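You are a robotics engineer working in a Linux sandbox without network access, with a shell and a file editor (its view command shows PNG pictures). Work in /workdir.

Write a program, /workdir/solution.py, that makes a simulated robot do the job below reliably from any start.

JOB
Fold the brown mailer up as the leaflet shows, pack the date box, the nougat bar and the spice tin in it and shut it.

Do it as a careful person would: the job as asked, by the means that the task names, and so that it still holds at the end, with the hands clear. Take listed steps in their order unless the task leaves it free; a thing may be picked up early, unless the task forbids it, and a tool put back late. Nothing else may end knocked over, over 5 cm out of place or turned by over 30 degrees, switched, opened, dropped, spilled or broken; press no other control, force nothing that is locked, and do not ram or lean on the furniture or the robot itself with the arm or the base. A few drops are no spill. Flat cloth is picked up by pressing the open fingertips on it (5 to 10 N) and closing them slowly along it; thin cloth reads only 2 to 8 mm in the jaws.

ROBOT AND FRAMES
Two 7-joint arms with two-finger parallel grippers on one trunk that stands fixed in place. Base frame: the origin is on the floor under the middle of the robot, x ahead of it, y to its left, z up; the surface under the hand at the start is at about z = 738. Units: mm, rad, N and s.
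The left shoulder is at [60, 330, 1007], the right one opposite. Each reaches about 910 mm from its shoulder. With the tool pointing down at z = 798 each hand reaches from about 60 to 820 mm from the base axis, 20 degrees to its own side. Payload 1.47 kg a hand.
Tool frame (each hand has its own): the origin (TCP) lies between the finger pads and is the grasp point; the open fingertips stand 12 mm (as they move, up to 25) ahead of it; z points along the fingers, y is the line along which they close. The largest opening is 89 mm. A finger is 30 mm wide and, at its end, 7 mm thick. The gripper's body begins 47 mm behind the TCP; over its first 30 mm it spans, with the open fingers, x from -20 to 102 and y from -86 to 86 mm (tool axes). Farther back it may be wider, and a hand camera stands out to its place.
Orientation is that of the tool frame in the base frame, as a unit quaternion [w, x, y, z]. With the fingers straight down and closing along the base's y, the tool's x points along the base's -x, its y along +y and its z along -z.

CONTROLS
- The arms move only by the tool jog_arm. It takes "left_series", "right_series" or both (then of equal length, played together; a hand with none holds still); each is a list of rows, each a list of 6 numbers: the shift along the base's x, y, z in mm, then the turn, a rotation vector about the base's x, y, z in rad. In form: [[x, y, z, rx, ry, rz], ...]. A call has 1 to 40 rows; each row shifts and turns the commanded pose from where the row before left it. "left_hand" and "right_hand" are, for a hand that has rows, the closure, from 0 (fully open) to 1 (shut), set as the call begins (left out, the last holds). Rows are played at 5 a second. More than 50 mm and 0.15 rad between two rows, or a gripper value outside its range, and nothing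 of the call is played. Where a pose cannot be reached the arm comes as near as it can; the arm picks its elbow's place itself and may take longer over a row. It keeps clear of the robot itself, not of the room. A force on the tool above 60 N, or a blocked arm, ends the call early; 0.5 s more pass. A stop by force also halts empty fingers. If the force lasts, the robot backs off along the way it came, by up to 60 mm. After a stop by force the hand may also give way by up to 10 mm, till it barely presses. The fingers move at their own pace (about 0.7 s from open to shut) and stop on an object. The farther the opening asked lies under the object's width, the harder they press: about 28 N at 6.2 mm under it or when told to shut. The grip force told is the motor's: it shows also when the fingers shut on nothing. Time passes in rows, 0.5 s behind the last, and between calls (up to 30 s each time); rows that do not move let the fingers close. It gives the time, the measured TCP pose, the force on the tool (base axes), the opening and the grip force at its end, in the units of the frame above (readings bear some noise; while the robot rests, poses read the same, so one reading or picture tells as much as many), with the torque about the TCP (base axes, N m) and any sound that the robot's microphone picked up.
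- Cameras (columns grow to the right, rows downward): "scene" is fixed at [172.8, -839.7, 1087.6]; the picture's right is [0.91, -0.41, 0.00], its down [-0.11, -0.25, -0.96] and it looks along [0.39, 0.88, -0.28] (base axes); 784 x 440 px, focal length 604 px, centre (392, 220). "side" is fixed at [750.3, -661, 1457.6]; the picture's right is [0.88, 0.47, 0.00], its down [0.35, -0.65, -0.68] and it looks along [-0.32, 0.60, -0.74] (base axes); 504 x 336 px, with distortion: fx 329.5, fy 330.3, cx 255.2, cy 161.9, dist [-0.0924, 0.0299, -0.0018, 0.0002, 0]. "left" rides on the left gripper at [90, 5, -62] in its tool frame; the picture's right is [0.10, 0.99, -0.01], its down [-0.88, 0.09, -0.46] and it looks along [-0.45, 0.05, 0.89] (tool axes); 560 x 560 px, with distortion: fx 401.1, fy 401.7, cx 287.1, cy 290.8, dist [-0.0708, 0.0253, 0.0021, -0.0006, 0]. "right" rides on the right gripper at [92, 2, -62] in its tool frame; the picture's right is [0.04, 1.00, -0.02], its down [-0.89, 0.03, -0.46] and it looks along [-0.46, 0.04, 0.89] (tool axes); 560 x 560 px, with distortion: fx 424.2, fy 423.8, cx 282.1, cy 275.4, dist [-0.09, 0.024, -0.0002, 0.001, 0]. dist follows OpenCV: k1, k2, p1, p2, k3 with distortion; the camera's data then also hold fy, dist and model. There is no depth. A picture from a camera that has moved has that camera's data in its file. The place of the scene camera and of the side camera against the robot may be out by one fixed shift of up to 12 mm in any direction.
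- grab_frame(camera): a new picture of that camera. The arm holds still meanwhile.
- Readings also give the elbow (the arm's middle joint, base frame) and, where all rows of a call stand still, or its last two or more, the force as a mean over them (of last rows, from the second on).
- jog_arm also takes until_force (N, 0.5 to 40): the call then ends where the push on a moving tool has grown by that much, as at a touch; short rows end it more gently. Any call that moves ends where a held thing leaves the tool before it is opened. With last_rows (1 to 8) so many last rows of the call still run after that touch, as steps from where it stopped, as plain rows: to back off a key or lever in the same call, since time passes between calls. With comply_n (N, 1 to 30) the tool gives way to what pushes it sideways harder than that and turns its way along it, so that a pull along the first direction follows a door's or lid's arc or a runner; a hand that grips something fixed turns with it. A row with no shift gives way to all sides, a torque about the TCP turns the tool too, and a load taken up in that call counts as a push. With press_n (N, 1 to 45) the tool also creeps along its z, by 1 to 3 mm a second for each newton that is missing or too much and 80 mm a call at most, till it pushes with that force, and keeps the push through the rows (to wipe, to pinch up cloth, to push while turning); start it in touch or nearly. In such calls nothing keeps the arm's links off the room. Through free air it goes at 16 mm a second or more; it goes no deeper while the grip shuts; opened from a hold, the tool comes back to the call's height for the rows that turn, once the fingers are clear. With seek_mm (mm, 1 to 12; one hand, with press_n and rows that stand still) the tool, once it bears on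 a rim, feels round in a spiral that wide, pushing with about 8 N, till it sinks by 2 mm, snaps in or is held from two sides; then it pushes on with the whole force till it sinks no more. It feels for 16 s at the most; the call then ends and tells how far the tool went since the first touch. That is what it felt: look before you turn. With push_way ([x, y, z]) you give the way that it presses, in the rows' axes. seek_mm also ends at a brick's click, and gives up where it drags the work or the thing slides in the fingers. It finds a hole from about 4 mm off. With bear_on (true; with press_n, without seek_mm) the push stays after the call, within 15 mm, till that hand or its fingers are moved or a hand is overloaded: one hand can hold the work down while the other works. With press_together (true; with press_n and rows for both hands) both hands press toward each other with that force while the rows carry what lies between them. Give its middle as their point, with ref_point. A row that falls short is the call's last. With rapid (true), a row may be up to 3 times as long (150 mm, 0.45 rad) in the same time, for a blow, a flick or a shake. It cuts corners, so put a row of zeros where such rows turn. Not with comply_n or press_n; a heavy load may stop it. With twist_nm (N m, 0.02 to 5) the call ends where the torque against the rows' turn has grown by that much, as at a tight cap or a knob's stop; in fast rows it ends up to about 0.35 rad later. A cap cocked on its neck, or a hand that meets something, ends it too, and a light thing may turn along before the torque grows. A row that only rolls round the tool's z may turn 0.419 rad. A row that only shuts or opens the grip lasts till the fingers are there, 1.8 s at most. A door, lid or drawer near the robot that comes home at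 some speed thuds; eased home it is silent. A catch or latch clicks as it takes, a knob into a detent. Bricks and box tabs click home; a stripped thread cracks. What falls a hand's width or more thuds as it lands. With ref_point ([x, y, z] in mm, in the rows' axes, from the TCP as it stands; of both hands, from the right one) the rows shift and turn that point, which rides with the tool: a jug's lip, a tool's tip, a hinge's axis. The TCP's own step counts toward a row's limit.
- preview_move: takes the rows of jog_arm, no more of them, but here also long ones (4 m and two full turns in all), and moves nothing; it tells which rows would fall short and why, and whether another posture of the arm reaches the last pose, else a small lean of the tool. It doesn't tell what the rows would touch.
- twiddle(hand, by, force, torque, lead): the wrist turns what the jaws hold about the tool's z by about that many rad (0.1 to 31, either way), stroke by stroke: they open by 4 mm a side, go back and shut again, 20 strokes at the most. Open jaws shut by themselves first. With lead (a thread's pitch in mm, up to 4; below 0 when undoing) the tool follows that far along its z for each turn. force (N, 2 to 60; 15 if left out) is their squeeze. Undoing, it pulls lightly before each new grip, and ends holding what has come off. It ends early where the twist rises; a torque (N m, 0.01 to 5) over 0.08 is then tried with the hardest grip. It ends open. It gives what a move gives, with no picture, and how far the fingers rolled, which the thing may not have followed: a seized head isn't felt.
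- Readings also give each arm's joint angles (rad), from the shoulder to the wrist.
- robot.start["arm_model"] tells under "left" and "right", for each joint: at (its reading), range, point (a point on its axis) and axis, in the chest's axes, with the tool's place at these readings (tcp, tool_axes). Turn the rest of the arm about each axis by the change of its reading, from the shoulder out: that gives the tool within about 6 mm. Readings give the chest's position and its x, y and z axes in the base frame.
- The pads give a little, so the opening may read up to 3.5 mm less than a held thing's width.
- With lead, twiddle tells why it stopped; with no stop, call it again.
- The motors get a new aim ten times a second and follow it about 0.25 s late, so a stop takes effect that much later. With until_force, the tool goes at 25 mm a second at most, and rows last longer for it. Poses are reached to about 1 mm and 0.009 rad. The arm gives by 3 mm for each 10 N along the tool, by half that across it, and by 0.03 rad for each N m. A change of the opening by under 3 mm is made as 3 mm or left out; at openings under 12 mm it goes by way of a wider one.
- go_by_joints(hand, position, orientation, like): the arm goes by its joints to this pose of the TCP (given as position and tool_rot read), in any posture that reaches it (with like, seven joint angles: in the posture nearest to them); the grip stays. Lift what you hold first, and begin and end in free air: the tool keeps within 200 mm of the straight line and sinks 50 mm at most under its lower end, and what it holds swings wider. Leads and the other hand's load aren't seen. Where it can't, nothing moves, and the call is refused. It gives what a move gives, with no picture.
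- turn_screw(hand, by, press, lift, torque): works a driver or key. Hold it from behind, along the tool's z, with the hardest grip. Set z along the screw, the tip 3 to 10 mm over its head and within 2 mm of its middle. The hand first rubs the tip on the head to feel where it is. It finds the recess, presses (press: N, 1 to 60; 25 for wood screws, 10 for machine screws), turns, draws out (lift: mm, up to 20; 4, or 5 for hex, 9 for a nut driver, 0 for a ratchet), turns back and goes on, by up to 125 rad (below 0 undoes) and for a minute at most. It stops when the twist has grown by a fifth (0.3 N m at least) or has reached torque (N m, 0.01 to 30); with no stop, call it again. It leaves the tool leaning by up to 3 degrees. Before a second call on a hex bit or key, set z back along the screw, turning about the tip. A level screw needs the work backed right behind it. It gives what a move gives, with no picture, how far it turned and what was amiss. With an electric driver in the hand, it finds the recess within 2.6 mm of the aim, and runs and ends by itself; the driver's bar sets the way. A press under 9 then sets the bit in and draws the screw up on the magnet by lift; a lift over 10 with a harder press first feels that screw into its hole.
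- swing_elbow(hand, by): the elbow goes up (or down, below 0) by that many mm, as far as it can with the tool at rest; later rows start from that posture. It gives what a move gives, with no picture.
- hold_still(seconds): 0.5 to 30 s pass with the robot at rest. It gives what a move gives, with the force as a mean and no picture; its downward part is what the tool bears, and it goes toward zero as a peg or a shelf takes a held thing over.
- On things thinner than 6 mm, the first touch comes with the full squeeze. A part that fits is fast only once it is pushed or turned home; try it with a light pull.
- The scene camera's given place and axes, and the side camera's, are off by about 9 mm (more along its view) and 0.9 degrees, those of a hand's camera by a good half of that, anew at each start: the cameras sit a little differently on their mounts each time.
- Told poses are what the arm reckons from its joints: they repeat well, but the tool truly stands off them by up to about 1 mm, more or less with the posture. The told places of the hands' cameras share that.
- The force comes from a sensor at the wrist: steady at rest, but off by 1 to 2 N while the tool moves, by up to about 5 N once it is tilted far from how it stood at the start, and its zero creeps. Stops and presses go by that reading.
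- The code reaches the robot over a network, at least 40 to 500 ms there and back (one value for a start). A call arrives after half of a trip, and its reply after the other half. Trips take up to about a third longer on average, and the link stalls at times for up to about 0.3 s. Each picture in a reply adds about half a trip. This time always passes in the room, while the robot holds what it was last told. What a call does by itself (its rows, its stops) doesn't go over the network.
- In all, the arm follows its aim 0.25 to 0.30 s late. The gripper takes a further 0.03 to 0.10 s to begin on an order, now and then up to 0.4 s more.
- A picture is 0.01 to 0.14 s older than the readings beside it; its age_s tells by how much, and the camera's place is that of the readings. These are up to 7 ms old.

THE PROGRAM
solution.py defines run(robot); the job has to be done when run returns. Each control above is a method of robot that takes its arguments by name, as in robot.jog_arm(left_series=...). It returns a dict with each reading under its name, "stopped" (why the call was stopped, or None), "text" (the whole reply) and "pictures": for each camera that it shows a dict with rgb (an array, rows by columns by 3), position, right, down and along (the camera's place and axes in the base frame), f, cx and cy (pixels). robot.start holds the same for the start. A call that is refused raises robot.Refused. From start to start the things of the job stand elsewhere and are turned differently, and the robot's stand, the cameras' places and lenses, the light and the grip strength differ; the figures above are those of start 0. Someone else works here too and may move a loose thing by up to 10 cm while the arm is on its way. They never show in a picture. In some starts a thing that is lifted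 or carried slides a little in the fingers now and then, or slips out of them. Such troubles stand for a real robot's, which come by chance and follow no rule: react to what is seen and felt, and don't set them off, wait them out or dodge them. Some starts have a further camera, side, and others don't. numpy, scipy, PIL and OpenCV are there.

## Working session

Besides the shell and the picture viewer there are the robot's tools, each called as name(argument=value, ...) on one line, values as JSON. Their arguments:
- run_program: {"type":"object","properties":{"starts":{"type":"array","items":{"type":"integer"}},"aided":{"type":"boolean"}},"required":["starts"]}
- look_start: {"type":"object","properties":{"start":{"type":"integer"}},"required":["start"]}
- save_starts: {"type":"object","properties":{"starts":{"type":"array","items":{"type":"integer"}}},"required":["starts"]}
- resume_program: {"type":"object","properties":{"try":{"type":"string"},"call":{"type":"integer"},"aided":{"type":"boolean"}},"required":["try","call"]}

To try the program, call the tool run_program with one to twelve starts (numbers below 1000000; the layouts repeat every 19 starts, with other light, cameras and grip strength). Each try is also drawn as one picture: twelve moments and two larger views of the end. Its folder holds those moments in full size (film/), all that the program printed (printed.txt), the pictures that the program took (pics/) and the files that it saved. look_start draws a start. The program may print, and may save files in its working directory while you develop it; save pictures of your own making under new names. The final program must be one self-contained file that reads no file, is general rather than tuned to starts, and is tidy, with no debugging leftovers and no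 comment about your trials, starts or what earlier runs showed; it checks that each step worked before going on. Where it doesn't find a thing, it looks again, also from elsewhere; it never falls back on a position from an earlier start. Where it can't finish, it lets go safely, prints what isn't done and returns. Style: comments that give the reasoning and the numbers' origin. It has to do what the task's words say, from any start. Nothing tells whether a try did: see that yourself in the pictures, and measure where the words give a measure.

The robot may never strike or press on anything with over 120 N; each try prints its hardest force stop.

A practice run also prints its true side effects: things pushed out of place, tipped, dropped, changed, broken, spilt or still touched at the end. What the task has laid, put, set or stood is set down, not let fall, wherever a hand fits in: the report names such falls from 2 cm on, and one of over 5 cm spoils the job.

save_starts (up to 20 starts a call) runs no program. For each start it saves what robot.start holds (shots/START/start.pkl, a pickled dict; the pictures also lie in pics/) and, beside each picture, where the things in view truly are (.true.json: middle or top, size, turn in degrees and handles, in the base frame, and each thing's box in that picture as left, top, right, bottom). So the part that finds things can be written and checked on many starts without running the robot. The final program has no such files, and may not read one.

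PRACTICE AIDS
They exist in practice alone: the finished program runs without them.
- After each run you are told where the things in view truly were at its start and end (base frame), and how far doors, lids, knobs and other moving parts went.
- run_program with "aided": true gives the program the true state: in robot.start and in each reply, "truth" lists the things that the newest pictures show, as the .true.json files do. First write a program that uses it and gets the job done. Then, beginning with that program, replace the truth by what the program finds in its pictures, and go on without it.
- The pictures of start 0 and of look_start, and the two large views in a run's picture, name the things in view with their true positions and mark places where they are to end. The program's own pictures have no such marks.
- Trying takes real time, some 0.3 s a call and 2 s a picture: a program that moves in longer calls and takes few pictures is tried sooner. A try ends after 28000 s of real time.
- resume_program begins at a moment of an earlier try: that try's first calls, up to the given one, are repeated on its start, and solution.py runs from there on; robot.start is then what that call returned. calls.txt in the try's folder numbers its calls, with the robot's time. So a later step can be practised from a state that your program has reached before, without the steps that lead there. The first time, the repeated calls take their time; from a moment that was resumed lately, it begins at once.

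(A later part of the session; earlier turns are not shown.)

```bash
cd /workdir && ls -la . dev tmp runs
```

```text
.:
total 52
drwxr-xr-x  8 agent agent  4096 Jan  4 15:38 .
drwxr-xr-x 22 root  root   4096 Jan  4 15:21 ..
drwxr-xr-x  2 agent agent  4096 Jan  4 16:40 dev
drwxr-xr-x  2 agent agent  4096 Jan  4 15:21 pics
drwxr-xr-x 22 agent agent  4096 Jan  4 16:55 runs
drwxr-xr-x 21 agent agent  4096 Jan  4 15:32 shots
-rw-r--r--  1 agent agent 10675 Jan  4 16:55 solution.py
drwxr-xr-x  3 agent agent  4096 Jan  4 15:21 start0
drwxr-xr-x  2 agent agent  4096 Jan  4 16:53 tmp

dev:
total 48
drwxr-xr-x 2 agent agent  4096 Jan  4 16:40 .
drwxr-xr-x 8 agent agent  4096 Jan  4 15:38 ..
-rw-r--r-- 1 agent agent  1504 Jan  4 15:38 cam.py
-rwxr-xr-x 1 agent agent   266 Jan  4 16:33 lg
-rwxr-xr-x 1 agent agent   200 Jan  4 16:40 ls
-rw-r--r-- 1 agent agent   772 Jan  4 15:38 mont.py
-rw-r--r-- 1 agent agent 12954 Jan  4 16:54 sim.py
-rw-r--r-- 1 agent agent  5207 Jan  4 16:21 xlib.py

runs:
total 88
drwxr-xr-x 22 agent agent 4096 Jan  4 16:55 .
drwxr-xr-x  8 agent agent 4096 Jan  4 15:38 ..
drwxr-xr-x  4 agent agent 4096 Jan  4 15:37 002_start18
drwxr-xr-x  4 agent agent 4096 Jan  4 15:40 003_start18
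drwxr-xr-x  4 agent agent 4096 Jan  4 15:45 004_start18
drwxr-xr-x  4 agent agent 4096 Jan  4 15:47 005_start18
drwxr-xr-x  4 agent agent 4096 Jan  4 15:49 006_start18
drwxr-xr-x  4 agent agent 4096 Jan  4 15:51 007_start18
drwxr-xr-x  4 agent agent 4096 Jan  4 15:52 008_start18
drwxr-xr-x  4 agent agent 4096 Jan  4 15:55 009_start18
drwxr-xr-x  4 agent agent 4096 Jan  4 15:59 010_start18
drwxr-xr-x  4 agent agent 4096 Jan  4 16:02 011_start18
drwxr-xr-x  4 agent agent 4096 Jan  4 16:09 012_start18
drwxr-xr-x  4 agent agent 4096 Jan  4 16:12 013_start3
drwxr-xr-x  4 agent agent 4096 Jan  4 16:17 014_start3
drwxr-xr-x  4 agent agent 4096 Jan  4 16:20 015_start3
drwxr-xr-x  4 agent agent 4096 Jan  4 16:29 016_start3
drwxr-xr-x  4 agent agent 4096 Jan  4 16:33 017_start3
drwxr-xr-x  3 agent agent 4096 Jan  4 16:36 018_start3
drwxr-xr-x  3 agent agent 4096 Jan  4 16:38 019_start3
drwxr-xr-x  4 agent agent 4096 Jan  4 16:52 020_start3
drwxr-xr-x  4 agent agent 4096 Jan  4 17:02 021_start3

tmp:
total 11372
drwxr-xr-x 2 agent agent    4096 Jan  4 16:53 .
drwxr-xr-x 8 agent agent    4096 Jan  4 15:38 ..
-rw-r--r-- 1 agent agent     988 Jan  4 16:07 a.py
-rw-r--r-- 1 agent agent    5468 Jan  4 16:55 e.py
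-rw-r--r-- 1 agent agent    2186 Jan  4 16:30 e16.py
-rw-r--r-- 1 agent agent 1000800 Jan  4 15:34 leaf.png
-rw-r--r-- 1 agent agent    4366 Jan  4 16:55 log.txt
-rw-r--r-- 1 agent agent  120901 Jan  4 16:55 m.png
-rw-r--r-- 1 agent agent 1652326 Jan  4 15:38 m2.png
-rw-r--r-- 1 agent agent     879 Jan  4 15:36 parts.py
-rw-r--r-- 1 agent agent    1630 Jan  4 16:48 s1
-rw-r--r-- 1 agent agent    1630 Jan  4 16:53 s2
-rw-r--r-- 1 agent agent    1695 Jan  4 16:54 s3
-rw-r--r-- 1 agent agent    1695 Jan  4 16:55 s4
-rw-r--r-- 1 agent agent 3830380 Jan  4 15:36 scenes.png
-rw-r--r-- 1 agent agent 4976229 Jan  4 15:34 sides.png
```

```bash
cd /workdir && cat tmp/e.py && cat dev/xlib.py
```

```text
def begin(robot):
    x=X(robot,[509,-17,736.8],79); x.loc('side','scene'); return x
def other(h): return 'left' if h=='right' else 'right'
def hold(x,h,u,v=0,w=70,z=7,lean=22,n=35):
    L=lambda c:S(h,u,v,c,360,lean,0,t=(15,0,tipz(w)))
    x.do(h,'',[L(z+25),L(z)],w=w); x.press(h,n)
def up(x,h,dz=30): x.do(h,'',x.rel(h,dz=dz))
F=lambda a,b,c:P(a,b,c,-90,0,0,t=(-15,0,24.4))
def FA(a,r=42,u=20):
    c,s=cs(a); return F(u,-56.5-(59*c+1.5*s if a<90 else r*c+1.5*s),1.5+r*s-1.5*c)
def pry(robot,x=None):
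    x=x or begin(robot)
    x.go('turn',left=P(180,0,150,360),right=P(-180,-60,150,-90),left_hand=1-70/88.7,right_hand=1)
    hold(x,'left',62,4,80)
    x.go('',right=[F(20,-123,30),F(20,-123,6)])
    x.go('push',right=[F(20,-122,-1.2),F(20,-114,-1.2),F(20,-110,-1.2),F(20,-106.5,-1.2)])
    x.go('pry',right=[F(20,-47.5-59*cs(a)[0],-1.2+56*cs(a)[1]) for a in range(5,46,5)]+[FA(55,50),FA(70,44)])
    R=lambda a,b,c:P(a,b,c,-180,0,0,t=(-15,0,24.4))
    x.go('',right=[FA(60),FA(35),F(-20,-122,70),R(-110,0,70),R(-83,240,30),R(-83,240,6)])
    x.go('dn',right=R(-83,240,-1.5))
    z=-1.2 if x.FM('right')[2]>1.5 else -6
    x.go('push',right=[R(-82,240,z),R(-69,240,z)],step=3)
    A=lambda a,u=-69:R(u,56.5+183*cs(a)[0],z+183*cs(a)[1])
    for a in (15,30,45): x.go('pry%d'%a,right=[A(b) for b in range(a-12,a+1,3)])
    x.look('side')
    x.go('',right=[A(35),A(25),A(22,-90),R(-120,200,100)]); up(x,'left'); x.loc('side')
def walls(robot,x=None):
    x=x or begin(robot); hold(x,'left',185,0,80)
    x.go('',right=[F(-60,-60,100),F(40,-122,80),F(40,-122,15)])
    x.go('sweep',right=[FA(a,42,40) for a in range(28,133,8)]); x.look('side')
    x.r=robot.hold_still(seconds=15)
    x.go('',right=[FA(a,42,40) for a in range(115,54,-15)]+[F(0,-100,120)]); x.look('side')
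    R=lambda a,b,c,l=0,d=0:P(a,b,c,-90,0,l,t=(15,0,24.4-d))
    def A(a):
        c,s=cs(a); r=np.interp(a,[50,70,90,120],[219,200,195,48]); return R(30,56.5+r*c+1.5*s,1.5+r*s-1.5*c,np.interp(a,[15,35,55,105,130],[28,38,55,55,45]),np.interp(a,[50,70],[20,0]))
    x.go('',right=[R(0,100,140),R(30,295,130),R(30,295,36,20,20),R(30,278,36,26,20)])
    for a in (30,45,60): x.go('sw%d'%a,right=[A(b) for b in range(a-20 if a==30 else a-10,a+1,5)])
    x.look('side')
    x.go('sweep',right=[A(a) for a in range(65,131,5)]); x.look('side')
    x.r=robot.hold_still(seconds=15)
    x.go('',right=[A(a) for a in range(125,59,-5)]+[P(-190,160,170,-90,0,20),P(-200,60,120,-90)]); x.loc('side')
def ears(x,h):
    for e in (-1,1):
        def Q(k,n,a,z=6): return S(h,k,e*(56.5-n),z,270+e*np.interp(a,[30,90,130,150],[0,50,50,30]),np.interp(a,[25,80],[47,0])*(e>0),np.interp(a,[40,120],[0,-10])*(e>0))
        def A(a,r):
            c,s=cs(a); return Q(87.3+r*c+16.5*s,r*s-16.5*c,a,np.interp(a,[120,150],[21,13]))
        x.do(h,'',[Q(175,-56,0,80),Q(165,-56,0,21),Q(129,-56,0,21)],w=0)
        x.do(h,'ear',[A(a,np.interp(a,[0,90,150],[43,46,40])) for a in range(-5,156,10)]); x.r=x.robot.hold_still(seconds=8)
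        x.do(h,'back',[A(a,36) for a in range(135,59,-15)]+[Q(170,0,0,30)]); x.look('side')
def ears1(robot,x=None):
    x=x or begin(robot); ears(x,'right')


def G(h,c,z,w,y=0,l=0,ly=0): return S(h,c,y,z,270,l,ly,t=(0,0,tipz(w)))
def earclose(x,h):
    E=lambda z,w:S(h,87.3,0,z,360,0,0,t=(0,0,tipz(w)))
    x.do(h,'',[S(h,170,-20,90,360),E(80,56)],w=56)
    x.do(h,'catch',E(58,56),step=6)
    for w,z in ((44,54),(32,50.5),(22,47),(12,44)): x.do(h,'draw',[E(z,w)],w=w)
    x.look('side')
def pinch(x,h):
    x.do(h,'',[G(h,170,90,40,-15),G(h,87.3,80,40,-8,0,-4),G(h,87.3,5,40,0,0,-4)],w=40)
    x.do(h,'pinch',[G(h,87.3,5,3,0,0,-4)]*2,w=0)
def roll(x,h):
    o=other(h); g=x.cmd[o].copy(); gt=g.copy(); sg=1 if o=='left' else -1; gt[4]+=9*sg; gt[0]+=sg*(g[2])*.156; gt[2]+=1
    T=lambda k,z,ps,l,t:S(h,k,-8,z,ps,l,0,t=(15*t,6.5*(1-t),24.4))
    A=lambda a:T(90.7+104*cs(a)[0],104*cs(a)[1],np.interp(a,[50,90],[180,270]),np.interp(a,[50,90],[55,30]),np.interp(a,[50,90],[1,0]))
    B=lambda a:T(88+np.interp(a,[100,170],[45,38])*cs(a)[0],61+np.interp(a,[100,170],[45,38])*cs(a)[1],270,np.interp(a,[100,160],[30,0]),0)
    x.do(h,'',[T(200,110,270,20,1),T(230,60,180,55,1),T(228,29,180,55,1)],w=0)
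    x.do(o,'tilt',gt); x.look('side')
    x.do(h,'under',A(16))
    x.go('raise',**{h:A(30),o:g})
    if g[2]<10: x.press(o,15)
    x.do(h,'sweep',[A(a) for a in range(40,91,10)]+[B(a) for a in range(100,176,15)]); x.look('side')
    x.do(h,'open',G(h,84,63,60,-8),w=60,step=15)
    x.do(h,'down',G(h,83,42,60,-8),step=5,until_force=15); x.look('side')
    for xi,w,z in ((53,41,40),(60,34,27),(68,26,22),(76,17,20),(83,8.5,20)): x.do(h,'shut',G(h,xi+w/2,z,w,-8),w=w,step=8)
    x.look('side')
def side2(robot,x=None):
    x=x or begin(robot); up(x,'left')
    x.go('',left=S('left',220,0,60,270),right=S('right',200,0,60,360,22)); hold(x,'right',185,0,70); ears(x,'left')
def roll1(robot,x=None):
    x=x or begin(robot); earclose(x,'left'); up(x,'right'); pinch(x,'right'); up(x,'left',40); x.look('side'); roll(x,'left')
def roll2(robot,x=None):
    x=x or begin(robot); x.do('right','',x.rel('right',dz=3),w=20); up(x,'right',80); roll(x,'right')
def run(robot):
    x=begin(robot); side2(robot,x); roll1(robot,x); roll2(robot,x)
    x.go('rel',left=[x.cmd['left']]*2,right=[x.cmd['right']]*2,left_hand=.7,right_hand=.7)
    x.go('',left=[x.rel('left',dz=60),S('left',130,-120,170,240)],right=[x.rel('right',dz=60),S('right',130,-120,170,240)]); x.look('side','scene','left','right')
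import numpy as np, pickle
from scipy.spatial.transform import Rotation as Rot
_LOG=open('log.txt','w',buffering=1)
_print=print
def print(*a): _print(*a,file=_LOG)
def qmat(q): return Rot.from_quat([q[1],q[2],q[3],q[0]]).as_matrix()
def rz(a): return Rot.from_euler('z',a,degrees=True).as_matrix()
def tipz(w):
    y=w/2+26-35; return 59.1+np.sqrt(55**2-y*y)+61-150
def P(x,y,z,psi,lx=0,ly=0,t=(0,0,24.4)): return np.array([x,y,z,psi,lx,ly,*t],float)
def tool(p):
    R=Rot.from_rotvec([-p[5],p[4],0],degrees=True).as_matrix()@rz(p[3])@np.diag([1.,-1,-1])
    return p[:3]-R@p[6:9],R
class X:
    def __init__(s,robot,o,yaw):
        s.robot=robot; s.r=robot.start; s.pics=[]; s.frame(o,yaw)
    def frame(s,o,yaw):
        s.o=np.array(o,float); s.M=rz(yaw); s.yaw=yaw; s.cmd={h:s.meas(h,(0,0,24.4)) for h in ('left','right')}
    def meas(s,h,t=None):
        t=s.cmd[h][6:9] if t is None else np.array(t)
        R=s.M.T@qmat(s.r[h+'_tool_rot']); p=s.M.T@(s.r[h+'_position']-s.o)+R@t
        u=-R[:,2]; n=np.hypot(u[0],u[1]); l=np.degrees(np.arctan2(n,u[2]))*u[:2]/max(n,1e-9)
        Q=Rot.from_rotvec([-l[1],l[0],0],degrees=True).as_matrix().T@R; psi=np.degrees(np.arctan2(Q[1,0],Q[0,0]))
        j=np.degrees(s.r[h+'_joint angles'][6]); g=(320+j if h=='left' else 40-j)-s.yaw
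        return P(*p,g+(psi-g+180)%360-180,*l,t)
    def FM(s,h): return s.M.T@np.array(s.r[h+'_wrist_force'])
    def say(s,tag='',hs=('left','right')):
        ex=[l for l in s.r['text'].split('\n') if not l.startswith(('left_','right_','chest','time_s')) and 'joints allow' not in l]
        f=lambda v:'['+' '.join('%.1f'%a for a in v)+']'
        print('%s t%.0f'%(tag,s.r['time_s']),*[h[0].upper()+f(s.meas(h)[:3])+'F'+f(s.FM(h))+'w%.1f'%s.r[h+'_gripper_width'] for h in hs],' | '.join(e[:170].replace('the force on the tool changed by as much as was asked; the commanded pose now lies on the row\'s line, as far along as the tool got','touch').replace('out of reach, approached as far as the arm can','OOR') for e in ex))
    def go(s,tag='',step=30,turn=8,left=None,right=None,**kw):
        paths={h:([p] if isinstance(p,np.ndarray) else p) for h,p in (('left',left),('right',right)) if p is not None}
        rows={h:[] for h in paths}
        for h in paths:
            m=s.meas(h)
            if np.linalg.norm(s.FM(h))<1.5 and np.linalg.norm(m[:3]-s.cmd[h][:3])>1.2: s.cmd[h]=m
        for i in range(len(next(iter(paths.values())))):
            n=1
            for h in paths:
                a,b=s.cmd[h],paths[h][i]; w=abs(b[3]-a[3])+np.linalg.norm(b[4:6]-a[4:6])
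                n=max(n,int(np.ceil(max(np.linalg.norm(tool(b)[0]-tool(a)[0])/step,w/turn))))
            for h in paths:
                a,b=s.cmd[h],paths[h][i]; T=[tool(a+(b-a)*k/n) for k in range(n+1)]; s.cmd[h]=b
                for (p0,R0),(p1,R1) in zip(T,T[1:]): rows[h].append(np.r_[s.M@(p1-p0),s.M@Rot.from_matrix(R1@R0.T).as_rotvec()].tolist())
        for k in range(0,len(rows[h]),40):
            s.r=s.robot.jog_arm(**{h+'_series':rows[h][k:k+40] for h in rows},**kw)
            if s.r['stopped'] or 'out of reach' in s.r['text']:
                for h in rows: s.cmd[h]=s.meas(h)
                if 'out of reach' in s.r['text']: s.say(tag); raise SystemError('reach')
                if 'held thing left' in s.r['text']: s.say(tag); return s.go(tag,step,turn,**{h:paths[h][-1] for h in paths},**kw)
                break
        s.say(tag,list(paths)); return s.r
    def grip(s,h,w): return s.go('grip',**{h:s.cmd[h],h+'_hand':float(np.clip(1-w/88.7,0,1))})
    def rel(s,h,dx=0,dy=0,dz=0): return s.cmd[h]+np.r_[dx,dy,dz,np.zeros(6)]
    def look(s,*cams):
        T={}
        for c in cams or ('scene',):
            r=s.robot.grab_frame(camera=c); s.pics.append((c,r['pictures'][c],{k:v for k,v in s.r.items() if k!='pictures'},r.get('truth')))
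            for t in r.get('truth',[]): T[t['name']]=t
        ab=lambda n:''.join(w[0] for w in n.split()[2:]).upper()
        print('   angles',' '.join('%s=%.0f'%(ab(n),t['now']) for n,t in sorted(T.items()) if 'now' in t), [(t['centre'],t['yaw'],t['tilt']) for n,t in T.items() if n=='brown mailer'])
        return T

    def loc(s,*cams):
        T=s.look(*cams); A=[];B=[]
        for n,p in (('front wall',(0,-56.5)),('back wall',(0,56.5)),('left outer wall',(-90.7,0)),('right outer wall',(90.7,0))):
            if 'brown mailer '+n in T: A.append(p); B.append(T['brown mailer '+n]['pivot'][:2])
        if 'brown mailer' in T: A.append((0,0)); B.append(T['brown mailer']['centre'][:2])
        a=np.array(A)@[1,1j]; b=np.array(B)@[1,1j]; r=np.vdot(a-a.mean(),b-b.mean()); r/=abs(r); o=b.mean()-r*a.mean()
        s.frame([o.real,o.imag,s.o[2]],np.degrees(np.angle(r))); print('   frame',s.o.round(1),round(s.yaw,1),len(A))
    def do(s,h,tag,p,**kw):
        if 'w' in kw: kw[h+'_hand']=float(np.clip(1-kw.pop('w')/88.7,0,1))
        return s.go(tag,**{h:p},**kw)
    def press(s,h,n=30): return s.do(h,'press',[s.cmd[h]]*5,press_n=n,bear_on=True,push_way=[0,0,-1])
def S(h,x,y,z,psi,lx=0,ly=0,t=(0,0,24.4)):
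    return P(x,y,z,psi,lx,ly,t) if h=='left' else P(-x,y,z,180-psi,-lx,ly,(t[0],-t[1],t[2]))
def cs(a): return np.cos(np.radians(a)),np.sin(np.radians(a))
```

```bash
cd /workdir && cat dev/sim.py && cat dev/ls dev/lg dev/cam.py dev/mont.py
```

```text
"""Local stand-in: MuJoCo mailer + two floating grippers + IK reach check.  usage: sim.py prog.py [func] [--load s] [--save s] [--pose x,y,yaw]"""
import numpy as np, mujoco, pickle, sys, cv2, os, argparse
from scipy.spatial.transform import Rotation as Rot
ST=pickle.load(open('/workdir/shots/3/start.pkl','rb')); TZ=736.8; H=('left','right')
def rect(a,b,c,d): return [(a,c),(b,c),(b,d),(a,d)]
EAR=[(87.5,59.6),(136,59.7),(140,64),(140,97.5),(115,111.5),(87.5,113.3)]
WING=[(79.5,117.5),(87,119),(95,123),(104,130),(115,143),(128.5,164),(128.5,200.5),(79.5,217.5)]
PAN=[('front wall','',(0,-56.5),(-1,0),rect(-87.3,87.3,-115,-56.5),175),('back wall','',(0,56.5),(1,0),rect(-87.3,87.3,56.5,114.4),175),
 ('lid','back wall',(0,114.4),(1,0),rect(-79.5,79.5,114.4,224.3),159),('tuck flap','lid',(0,224.3),(1,0),[(-75,224.3),(75,224.3),(75,254.5),(68.5,270),(53,276.5),(-53,276.5),(-68.5,270),(-75,254.5)],150)]
for s,n in((1,'right'),(-1,'left')):
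    f=lambda P,e=1:[(s*x,e*y) for x,y in P]
    PAN+=[(n+' front ear','front wall',(s*87.3,-86),(0,-s),f(EAR,-1),54),(n+' back ear','back wall',(s*87.3,86),(0,-s),f(EAR),54),(n+' lid wing','lid',(s*79.5,168),(0,-s),f(WING),100),
     (n+' outer wall','',(s*90.7,0),(0,-s),f(rect(90.7,148.8,-58.3,58.3)),117),(n+' wall top',n+' outer wall',(s*148.8,0),(0,-s),f(rect(148.8,155.6,-54.5,54.5)),112),(n+' inner wall',n+' wall top',(s*155.6,0),(0,-s),f([(155.6,-54.5),(211.8,-51),(211.8,51),(155.6,54.5)]),109)]
def box(x0,x1,y0,y1,z0,z1): return [(x,y,z) for x in(x0,x1) for y in(y0,y1) for z in(z0,z1)]
def ext(P,h): return [(x,y,z) for y,z in P for x in(-h,h)]
def build(pose):
    A=[];v=lambda p:' '.join('%.5f'%(a/1000) for a in np.ravel(p))
    def geom(n,pts,cl): A.append('<mesh name="%s" vertex="%s"/>'%(n,v(pts))); return '<geom name="%s" type="mesh" mesh="%s" class="%s"/>'%(n,n,cl)
    def pan(par,o): return ''.join('<body name="%s" pos="%s"><joint name="%s" axis="%d %d 0" stiffness="%f" damping="%f" solreffriction=".002 1" solimpfriction=".999 .999 .001" frictionloss="%f" armature="2e-5" range="-80 178"/>%s%s</body>'%(n,v([p[0]-o[0],p[1]-o[1],0]),n,*ax,.92*l/175,.008*l/175,.025*l/175,geom(n,[(x-p[0],y-p[1],z) for x,y in P for z in(-1.5,1.5)],'c'),pan(n,p)) for n,pa,p,ax,P,l in PAN if pa==par)
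    B='<body name="base" pos="%s" euler="0 0 %f"><joint type="free" armature="1e-4"/>%s%s</body>'%(v([pose[0],pose[1],TZ+1.5]),pose[2],geom('base',box(-90.7,90.7,-56.5,56.5,-1.5,1.5),'c'),pan('',(0,0))); E=U=''
    for h in 'LR':
        B+='<body name="%s" gravcomp="1"><inertial pos="0 0 0" mass=".5" diaginertia=".004 .004 .004"/>'%h+''.join('<joint name="%s%d" type="slide" axis="%s" stiffness="%d" damping="70"/>'%(h,i,' '.join(map(str,np.eye(3)[i])),k) for i,k in enumerate((1600,1600,2800)))+'<joint name="%sb" type="ball" stiffness="33" damping=".7"/>'%h
        for n,p in(('palm',box(-22,22,-45,45,-77,-47)),('body',box(-37,37,-52,52,-150,-77)),('cam',[(x,y,z) for x,z in((37,-125),(37,-105),(76,-57),(114,-50),(120,-80)) for y in(-22,24)]),('box',box(-56,-33,-25,25,-120,-80)),('wrist',box(-38,38,-38,38,-290,-150))): B+=geom(h+n,p,h)
        for s in(1,-1):
            m=lambda P:[(x,s*y,z) for x,y,z in P]; n=h+'+-'[s<0]
            B+='<body pos="%s" gravcomp="1"><joint name="%sk" axis="%d 0 0" range="-9.45 40" armature=".002" damping=".3"/>'%(v([0,35*s,-90.9]),n,-s)+geom(n+'knuckle',m(ext([(-18,5),(5,-5),(28,48),(26,55),(-5,60),(-18,55)],11)),h)
            B+='<body pos="0 0 .055" gravcomp="1"><joint name="%sf" axis="%d 0 0" armature=".002"/>'%(n,s)+geom(n+'pad',m(box(-15,15,-26,-19.5,16,61)),h)+geom(n+'fing',m(box(-12,12,-25,-12.7,16,52.5)),h)+geom(n+'root',m(ext([(-25,16),(-5,16),(5,5),(5,-5),(-20,5)],9)),h)+'</body></body>'
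            E+='<joint joint1="%sk" joint2="%sf" solref=".002 1"/>'%(n,n)
        B+='</body>'; E+='<joint joint1="%s+k" joint2="%s-k" solref=".002 1"/>'%(h,h); U+='<position joint="%s+k" kp="60" forcerange="-3 3"/>'%h
    return mujoco.MjModel.from_xml_string('''<mujoco><option timestep=".001" integrator="implicitfast" cone="elliptic" impratio="10" noslip_iterations="3"/><default><geom solref=".003 1" solimp=".98 .995 .001"/>
<default class="c"><geom density="170" friction=".25" contype="1" conaffinity="15" rgba=".7 .52 .35 1"/></default><default class="L"><geom friction=".6" contype="2" conaffinity="13" rgba=".3 .3 .4 1"/></default><default class="R"><geom friction=".6" contype="4" conaffinity="11" rgba=".4 .3 .3 1"/></default></default>
<asset>%s</asset><worldbody><geom name="table" type="plane" size="2 2 1" pos="0 0 %f" friction=".2" contype="8" conaffinity="7" rgba=".3 .45 .6 1"/>%s</worldbody><equality>%s</equality><actuator>%s</actuator></mujoco>'''%(''.join(A),TZ/1000,B,E,U))
def rod(a,t): K=np.array([[0,-a[2],a[1]],[a[2],0,-a[0]],[-a[1],a[0],0]]); return np.eye(3)+np.sin(t)*K+(1-np.cos(t))*K@K
def fk(h,q):
    m=ST['arm_model'][h]; R=np.eye(3); t=np.array(ST['chest position'],float); P=[];A=[]
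    for i in range(7):
        p,a=np.array(m['point'][i]),np.array(m['axis'][i]); P.append(R@p+t); A.append(R@a); Q=rod(a,q[i]-m['at'][i]); t=t+R@(p-Q@p); R=R@Q
    return R@m['tcp']+t,R@np.array(m['tool_axes']).T,np.array(P),np.array(A)
def ik(h,q,p,R,n=25):
    lo,hi=np.array(ST['arm_model'][h]['range']).T; q=np.array(q,float); lo[3]=0.52
    for _ in range(n):
        t,Q,P,A=fk(h,q); e=np.r_[(p-t)/300,Rot.from_matrix(R@Q.T).as_rotvec()]
        if np.abs(e).max()<1e-3: break
        J=np.r_[np.cross(A,t-P).T/300,A.T]; W=np.ones(7)
        for k in range(2):
            d=W*((J*W).T@np.linalg.solve((J*W)@(J*W).T+2e-3*np.eye(6),e)); W=((q+d>lo+.03)&(q+d<hi-.03))*1.
        q=np.clip(q+d,lo+.03,hi-.03)
    return q,np.abs(e).max(),np.linalg.norm(P[5]-P[1]),P
def qw(w): return np.arcsin((w/2-9)/55)
class Robot:
    class Refused(Exception): pass
    def __init__(s,pose,load=None):
        s.m=build(pose); s.d=mujoco.MjData(s.m); s.log=None; s.shots=[]
        s.ja=np.array([s.m.joint(p[0]).qposadr[0] for p in PAN]); s.a={h:s.m.joint(h[0].upper()+'0').qposadr[0] for h in H}
        if load: s.S=pickle.load(open(load,'rb')); s.d.qpos[:]=s.S['qpos']; s.d.ctrl[:]=s.S['ctrl']; s.d.time=s.S['t']
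        else:
            s.S=dict(p={h:np.array(ST[h+'_position'],float) for h in H},R={h:Rot.from_quat(ST[h+'_tool_rot'],scalar_first=True) for h in H},q={h:ST[h+'_joint angles'] for h in H},w={h:88.7 for h in H},mx=np.zeros(len(PAN)),sink={h:np.zeros(3) for h in H})
            for i,h in enumerate(H): a=s.a[h]; s.d.qpos[a:a+11]=np.r_[s.S['p'][h]/1000,s.S['R'][h].as_quat(scalar_first=True),[qw(88.7)]*4]; s.d.ctrl[i]=qw(88.7)
        s.con={}; s.note={}; s.act='';s.last=set();s.now=set(); s.tick(); s.start=dict(s.reply(),arm_model=ST['arm_model'])
    def F(s,h): a=s.a[h]; return (s.d.qpos[a:a+3]-s.m.qpos_spring[a:a+3])*[1600,1600,2800]
    def tick(s):
        S,d,m=s.S,s.d,s.m
        for i,h in enumerate(H):
            a=s.a[h]; m.qpos_spring[a:a+7]=np.r_[(S['p'][h]+S['sink'][h])/1000,S['R'][h].as_quat(scalar_first=True)]; d.ctrl[i]+=np.clip(qw(S['w'][h] if S['w'][h]>.1 else -5)-d.ctrl[i],-.025,.025)
        for k in range(4):
            th=np.degrees(d.qpos[s.ja]); X=[0,13,29,57,84,110,128,149,180]; Y=[0,0,12,23,34,46,57,73,104]
            S['top']=np.maximum(S.get('top',13),np.abs(th)); e=S['top']-np.interp(S['top'],X,Y); S['mx']=np.clip(S['mx'],th-e,th+e)
            m.qpos_spring[s.ja]=np.radians(th-10*(th-S['mx'])/e); mujoco.mj_step(m,d,5)
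        f=np.zeros(6)
        for i,(a,b) in enumerate(d.contact.geom):
            if max(a,b)>len(PAN)+1:
                mujoco.mj_contactForce(m,d,i,f); k=m.geom(max(a,b)).name+'/'+(lambda n:''.join(w[0] for w in n.split()).upper() if ' ' in n else n)(m.geom(min(a,b)).name)
                s.now.add(k)
                if f[0]>.3 and not(k[2:5]=='pad' and k[0] not in s.act and k in s.last): s.con[k]=max(s.con.get(k,0),f[0])
    def reply(s,stopped=None):
        r=dict(stopped=stopped,time_s=s.d.time,text=(stopped or '')+' '+' '.join('%s:%.0f'%k for k in s.con.items())+' '+' '.join('%s%.0f'%k for k in s.note.items())); s.con={}; s.note={}
        for h in H:
            a=s.a[h]; q=s.d.qpos; r.update({h+'_position':(q[a:a+3]*1000).tolist(),h+'_tool_rot':q[a+3:a+7].tolist(),h+'_wrist_force':s.F(h).tolist(),h+'_gripper_width':2*(9+55*np.sin(q[a+7])),h+'_joint angles':list(s.S['q'][h]),h+'_finger_force':0,h+'_ft_torque':[0,0,0]})
        return r
    def jog_arm(s,until_force=None,press_n=None,push_way=None,bear_on=False,**kw):
        S=s.S; rows={h:np.array(kw[h+'_series'],float) for h in H if h+'_series' in kw}; F0={h:s.F(h) for h in rows}; stop=None; s.act=[h[0].upper() for h in rows]; s.last=s.now; s.now=set()
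        for h in rows:
            if h+'_hand' in kw: S['w'][h]=88.7*(1-kw[h+'_hand'])
            S['p'][h]=S['p'][h]+S['sink'][h]; S['sink'][h]=np.zeros(3)
            if len(rows[h])>40 or np.linalg.norm(rows[h][:,:3],axis=1).max()>50 or np.linalg.norm(rows[h][:,3:],axis=1).max()>.15: raise s.Refused('rows')
        def tick():
            if press_n:
                for h in rows: u=np.array(push_way,float); S['sink'][h]=S['sink'][h]+u*np.clip((press_n+s.F(h)@u)*1.5,-25,25)*.02
            s.tick()
        for i in range(len(rows[h])):
            n=10 if not until_force else max(10,int(max(np.linalg.norm(rows[h][i,:3]) for h in rows)*2))
            for k in range(n):
                for h in rows: S['p'][h]=S['p'][h]+rows[h][i,:3]/n; S['R'][h]=Rot.from_rotvec(rows[h][i,3:]/n)*S['R'][h]
                tick()
                if until_force and any(-(s.F(h)-F0[h])@rows[h][i,:3]/(np.linalg.norm(rows[h][i,:3])+1e-9)>until_force for h in rows): stop='touch'; break
            for h in rows:
                S['q'][h],e,r,P=ik(h,S['q'][h],S['p'][h],S['R'][h].as_matrix())
                if e>.01: s.note[h[0]+'IK!']=e*300
                if r>625: s.note[h[0]+'reach']=max(r,s.note.get(h[0]+'reach',0))
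            if stop:
                for h in rows: S['p'][h]=s.d.qpos[s.a[h]:s.a[h]+3]*1000
                break
        for k in range(50 if press_n else 25): tick()
        return s.reply(stop)
    def hold_still(s,seconds):
        th=np.degrees(s.d.qpos[s.ja]); s.S['mx']+=.16*(th-s.S['mx'])*min(1,seconds/10)*(np.abs(th-s.S['mx'])>25)
        for k in range(25): s.tick()
        return s.reply()
    def grab_frame(s,camera):
        b=s.d.body('base'); M=b.xmat.reshape(3,3)
        T=[dict(name='brown mailer '+p[0],now=np.degrees(s.d.qpos[j]),pivot=s.d.body(p[0]).xpos*1000) for p,j in zip(PAN,s.ja) if abs(s.d.qpos[j])>.02 or p[1]=='']
        s.shots.append(s.d.qpos.copy())
        return dict(pictures={camera:None},truth=T+[dict(name='brown mailer',centre=(b.xpos*1000).round().tolist(),yaw=round(np.degrees(np.arctan2(M[1,0],M[0,0]))),tilt=round(np.degrees(np.arccos(min(1,M[2,2])))))])
def render(m,q,az,el,at=(0,20,70),span=360,W=300):
    d=mujoco.MjData(m); d.qpos[:]=q; mujoco.mj_kinematics(m,d); b=d.body('base'); M=b.xmat.reshape(3,3); a=np.radians(az)+np.arctan2(M[1,0],M[0,0]); e=np.radians(el)
    z=np.array([np.cos(a)*np.cos(e),np.sin(a)*np.cos(e),np.sin(e)]); x=np.array([-np.sin(a),np.cos(a),0]); C=np.array([x,-np.cross(z,x),z]); o=b.xpos+M@at/1000
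    im=np.full((W,W,3),235,np.uint8); Z=np.full((W,W),-1e9); I=np.zeros((W,W),int); U,V=np.meshgrid(np.arange(W),np.arange(W))
    for g in range(1,m.ngeom):
        k=m.geom_dataid[g]; v=(m.mesh_vert[m.mesh_vertadr[k]:][:m.mesh_vertnum[k]]@d.geom_xmat[g].reshape(3,3).T+d.geom_xpos[g]-o)@C.T*1000*W/span+W/2
        for f in m.mesh_face[m.mesh_faceadr[k]:][:m.mesh_facenum[k]]:
            p=v[f]; n=np.cross(p[1]-p[0],p[2]-p[0]); n/=np.linalg.norm(n)+1e-12
            if n[2]>-.02: continue
            ms=cv2.fillConvexPoly(np.zeros((W,W),np.uint8),np.round(p[:,:2]*16).astype(np.int32),1,shift=4); y_,x_=np.nonzero(ms); zz=p[0,2]-((x_-p[0,0])*n[0]+(y_-p[0,1])*n[1])/n[2]; u=zz>Z[y_,x_]
            Z[y_[u],x_[u]]=zz[u]; I[y_[u],x_[u]]=g; im[y_[u],x_[u]]=np.clip(m.geom_rgba[g,2::-1]*(150+170*abs(n@[.4,-.6,.69])),0,255)
    im[1:,1:][(I[1:,1:]!=I[:-1,1:])|(I[1:,1:]!=I[1:,:-1])]=0
    return im
if __name__=='__main__':
    ap=argparse.ArgumentParser(); ap.add_argument('func',nargs='*',default=['run']); ap.add_argument('--load'); ap.add_argument('--save'); ap.add_argument('--pose',default='509,-17,78.6'); ap.add_argument('--view'); a=ap.parse_args()
    os.chdir('/workdir/tmp'); r=Robot(eval(a.pose),a.load); G={}; exec(compile(open('../solution.py').read(),'solution.py','exec'),G)
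    try:
        for f in a.func: r.start=dict(r.reply(),arm_model=ST['arm_model']); G[f](r)
    finally:
        print(''.join(l[:260].rstrip()+'\n' for l in open('log.txt')))
        if a.save: pickle.dump(dict(r.S,qpos=r.d.qpos.copy(),ctrl=r.d.ctrl.copy(),t=r.d.time),open(a.save,'wb'))
        if a.view:
            ims=[render(r.m,q,*eval(a.view)) for q in (r.shots+[r.d.qpos])[1:][-9:]]; ims+=[ims[0]*0]*(-len(ims)%3); cv2.imwrite('m.png',np.vstack([np.hstack(ims[i:i+3]) for i in range(0,len(ims),3)]))
#!/bin/bash
cd /workdir; cat dev/xlib.py tmp/e.py > solution.py; python dev/sim.py "$@" 2>&1 | sed -E 's/ [A-Z]+=-?[01]\b//g; s/w-1\.[0-9]//; s/F\[-?0.0 -?0.0 -?0.0\]//g' | grep -v '^ t[0-9]* [^:]*$'
#!/bin/bash
cd /workdir; date +%H:%M; d=$(ls -d runs/* | tail -1); echo $d; cat $d/log.txt | grep -v '^ t' | sed -E 's/ [A-Z]+=-?0\b//g; s/w0.0//; s/stopped in row [0-9]+ \((left|right) hand\)//; s/; the commanded pose is now the measured one//' | cut -c1-${1:-230}
import numpy as np, cv2
from scipy.spatial.transform import Rotation as Rot
def qmat(q): return Rot.from_quat([q[1],q[2],q[3],q[0]]).as_matrix()
def project(pic,P):
    d=np.asarray(P,float)-pic['position']
    z=d@np.asarray(pic['along']); x=d@np.asarray(pic['right'])/z; y=d@np.asarray(pic['down'])/z
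    if 'dist' in pic:
        k1,k2,p1,p2,k3=pic['dist']; r=x*x+y*y; g=1+r*(k1+r*(k2+r*k3))
        x,y=x*g+2*p1*x*y+p2*(r+2*x*x), y*g+p1*(r+2*y*y)+2*p2*x*y
    return np.stack([pic['f']*x+pic['cx'],pic.get('fy',pic['f'])*y+pic['cy']],-1)
def rectify(pic,o,ex,ey,xr,yr,s):
    X,Y=np.meshgrid(np.arange(xr[0],xr[1],1/s),np.arange(yr[1],yr[0],-1/s))
    uv=project(pic,o+X[...,None]*ex+Y[...,None]*ey).astype(np.float32)-0.5
    im=cv2.remap(pic['rgb'][...,::-1],uv[...,0],uv[...,1],cv2.INTER_CUBIC)
    return im
def grid(im,xr,yr,s,step=10):
    o=im.copy()
    for x in range(int(np.ceil(xr[0]/step))*step,xr[1],step):
        cv2.line(o,(int((x-xr[0])*s),0),(int((x-xr[0])*s),im.shape[0]),(0,0,255) if x%50==0 else (255,255,255),1)
    for y in range(int(np.ceil(yr[0]/step))*step,yr[1],step):
        cv2.line(o,(0,int((yr[1]-y)*s)),(im.shape[1],int((yr[1]-y)*s)),(0,0,255) if y%50==0 else (255,255,255),1)
    o=cv2.addWeighted(o,.25,im,.75,0)
    for x in range(int(np.ceil(xr[0]/50))*50,xr[1],50): cv2.putText(o,str(x),(int((x-xr[0])*s)+2,12),0,.45,(0,0,255),1)
    for y in range(int(np.ceil(yr[0]/50))*50,yr[1],50): cv2.putText(o,str(y),(2,int((yr[1]-y)*s)-2),0,.45,(0,0,255),1)
    return o
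import sys,cv2,numpy as np
def mont(files,out,cols=3,w=560):
    ims=[]
    for f in files:
        im=cv2.imread(f) if isinstance(f,str) else f
        s=w/im.shape[1]; im=cv2.resize(im,None,fx=s,fy=s,interpolation=cv2.INTER_AREA if s<1 else cv2.INTER_CUBIC)
        if isinstance(f,str): cv2.putText(im,f.split('/')[-1][:-4],(4,16),0,.5,(0,255,255),1)
        ims.append(im)
    rows=[]
    for i in range(0,len(ims),cols):
        r=ims[i:i+cols]; h=max(a.shape[0] for a in r)
        r=[np.pad(a,((0,h-a.shape[0]),(0,w-a.shape[1]),(0,0))) for a in r]+[np.zeros((h,w,3),np.uint8)]*(cols-len(r))
        rows.append(np.hstack(r))
    cv2.imwrite(out,np.vstack(rows))
if __name__=='__main__':
    mont(sys.argv[3:],'/workdir/tmp/m.png',int(sys.argv[1]),int(sys.argv[2]))
```

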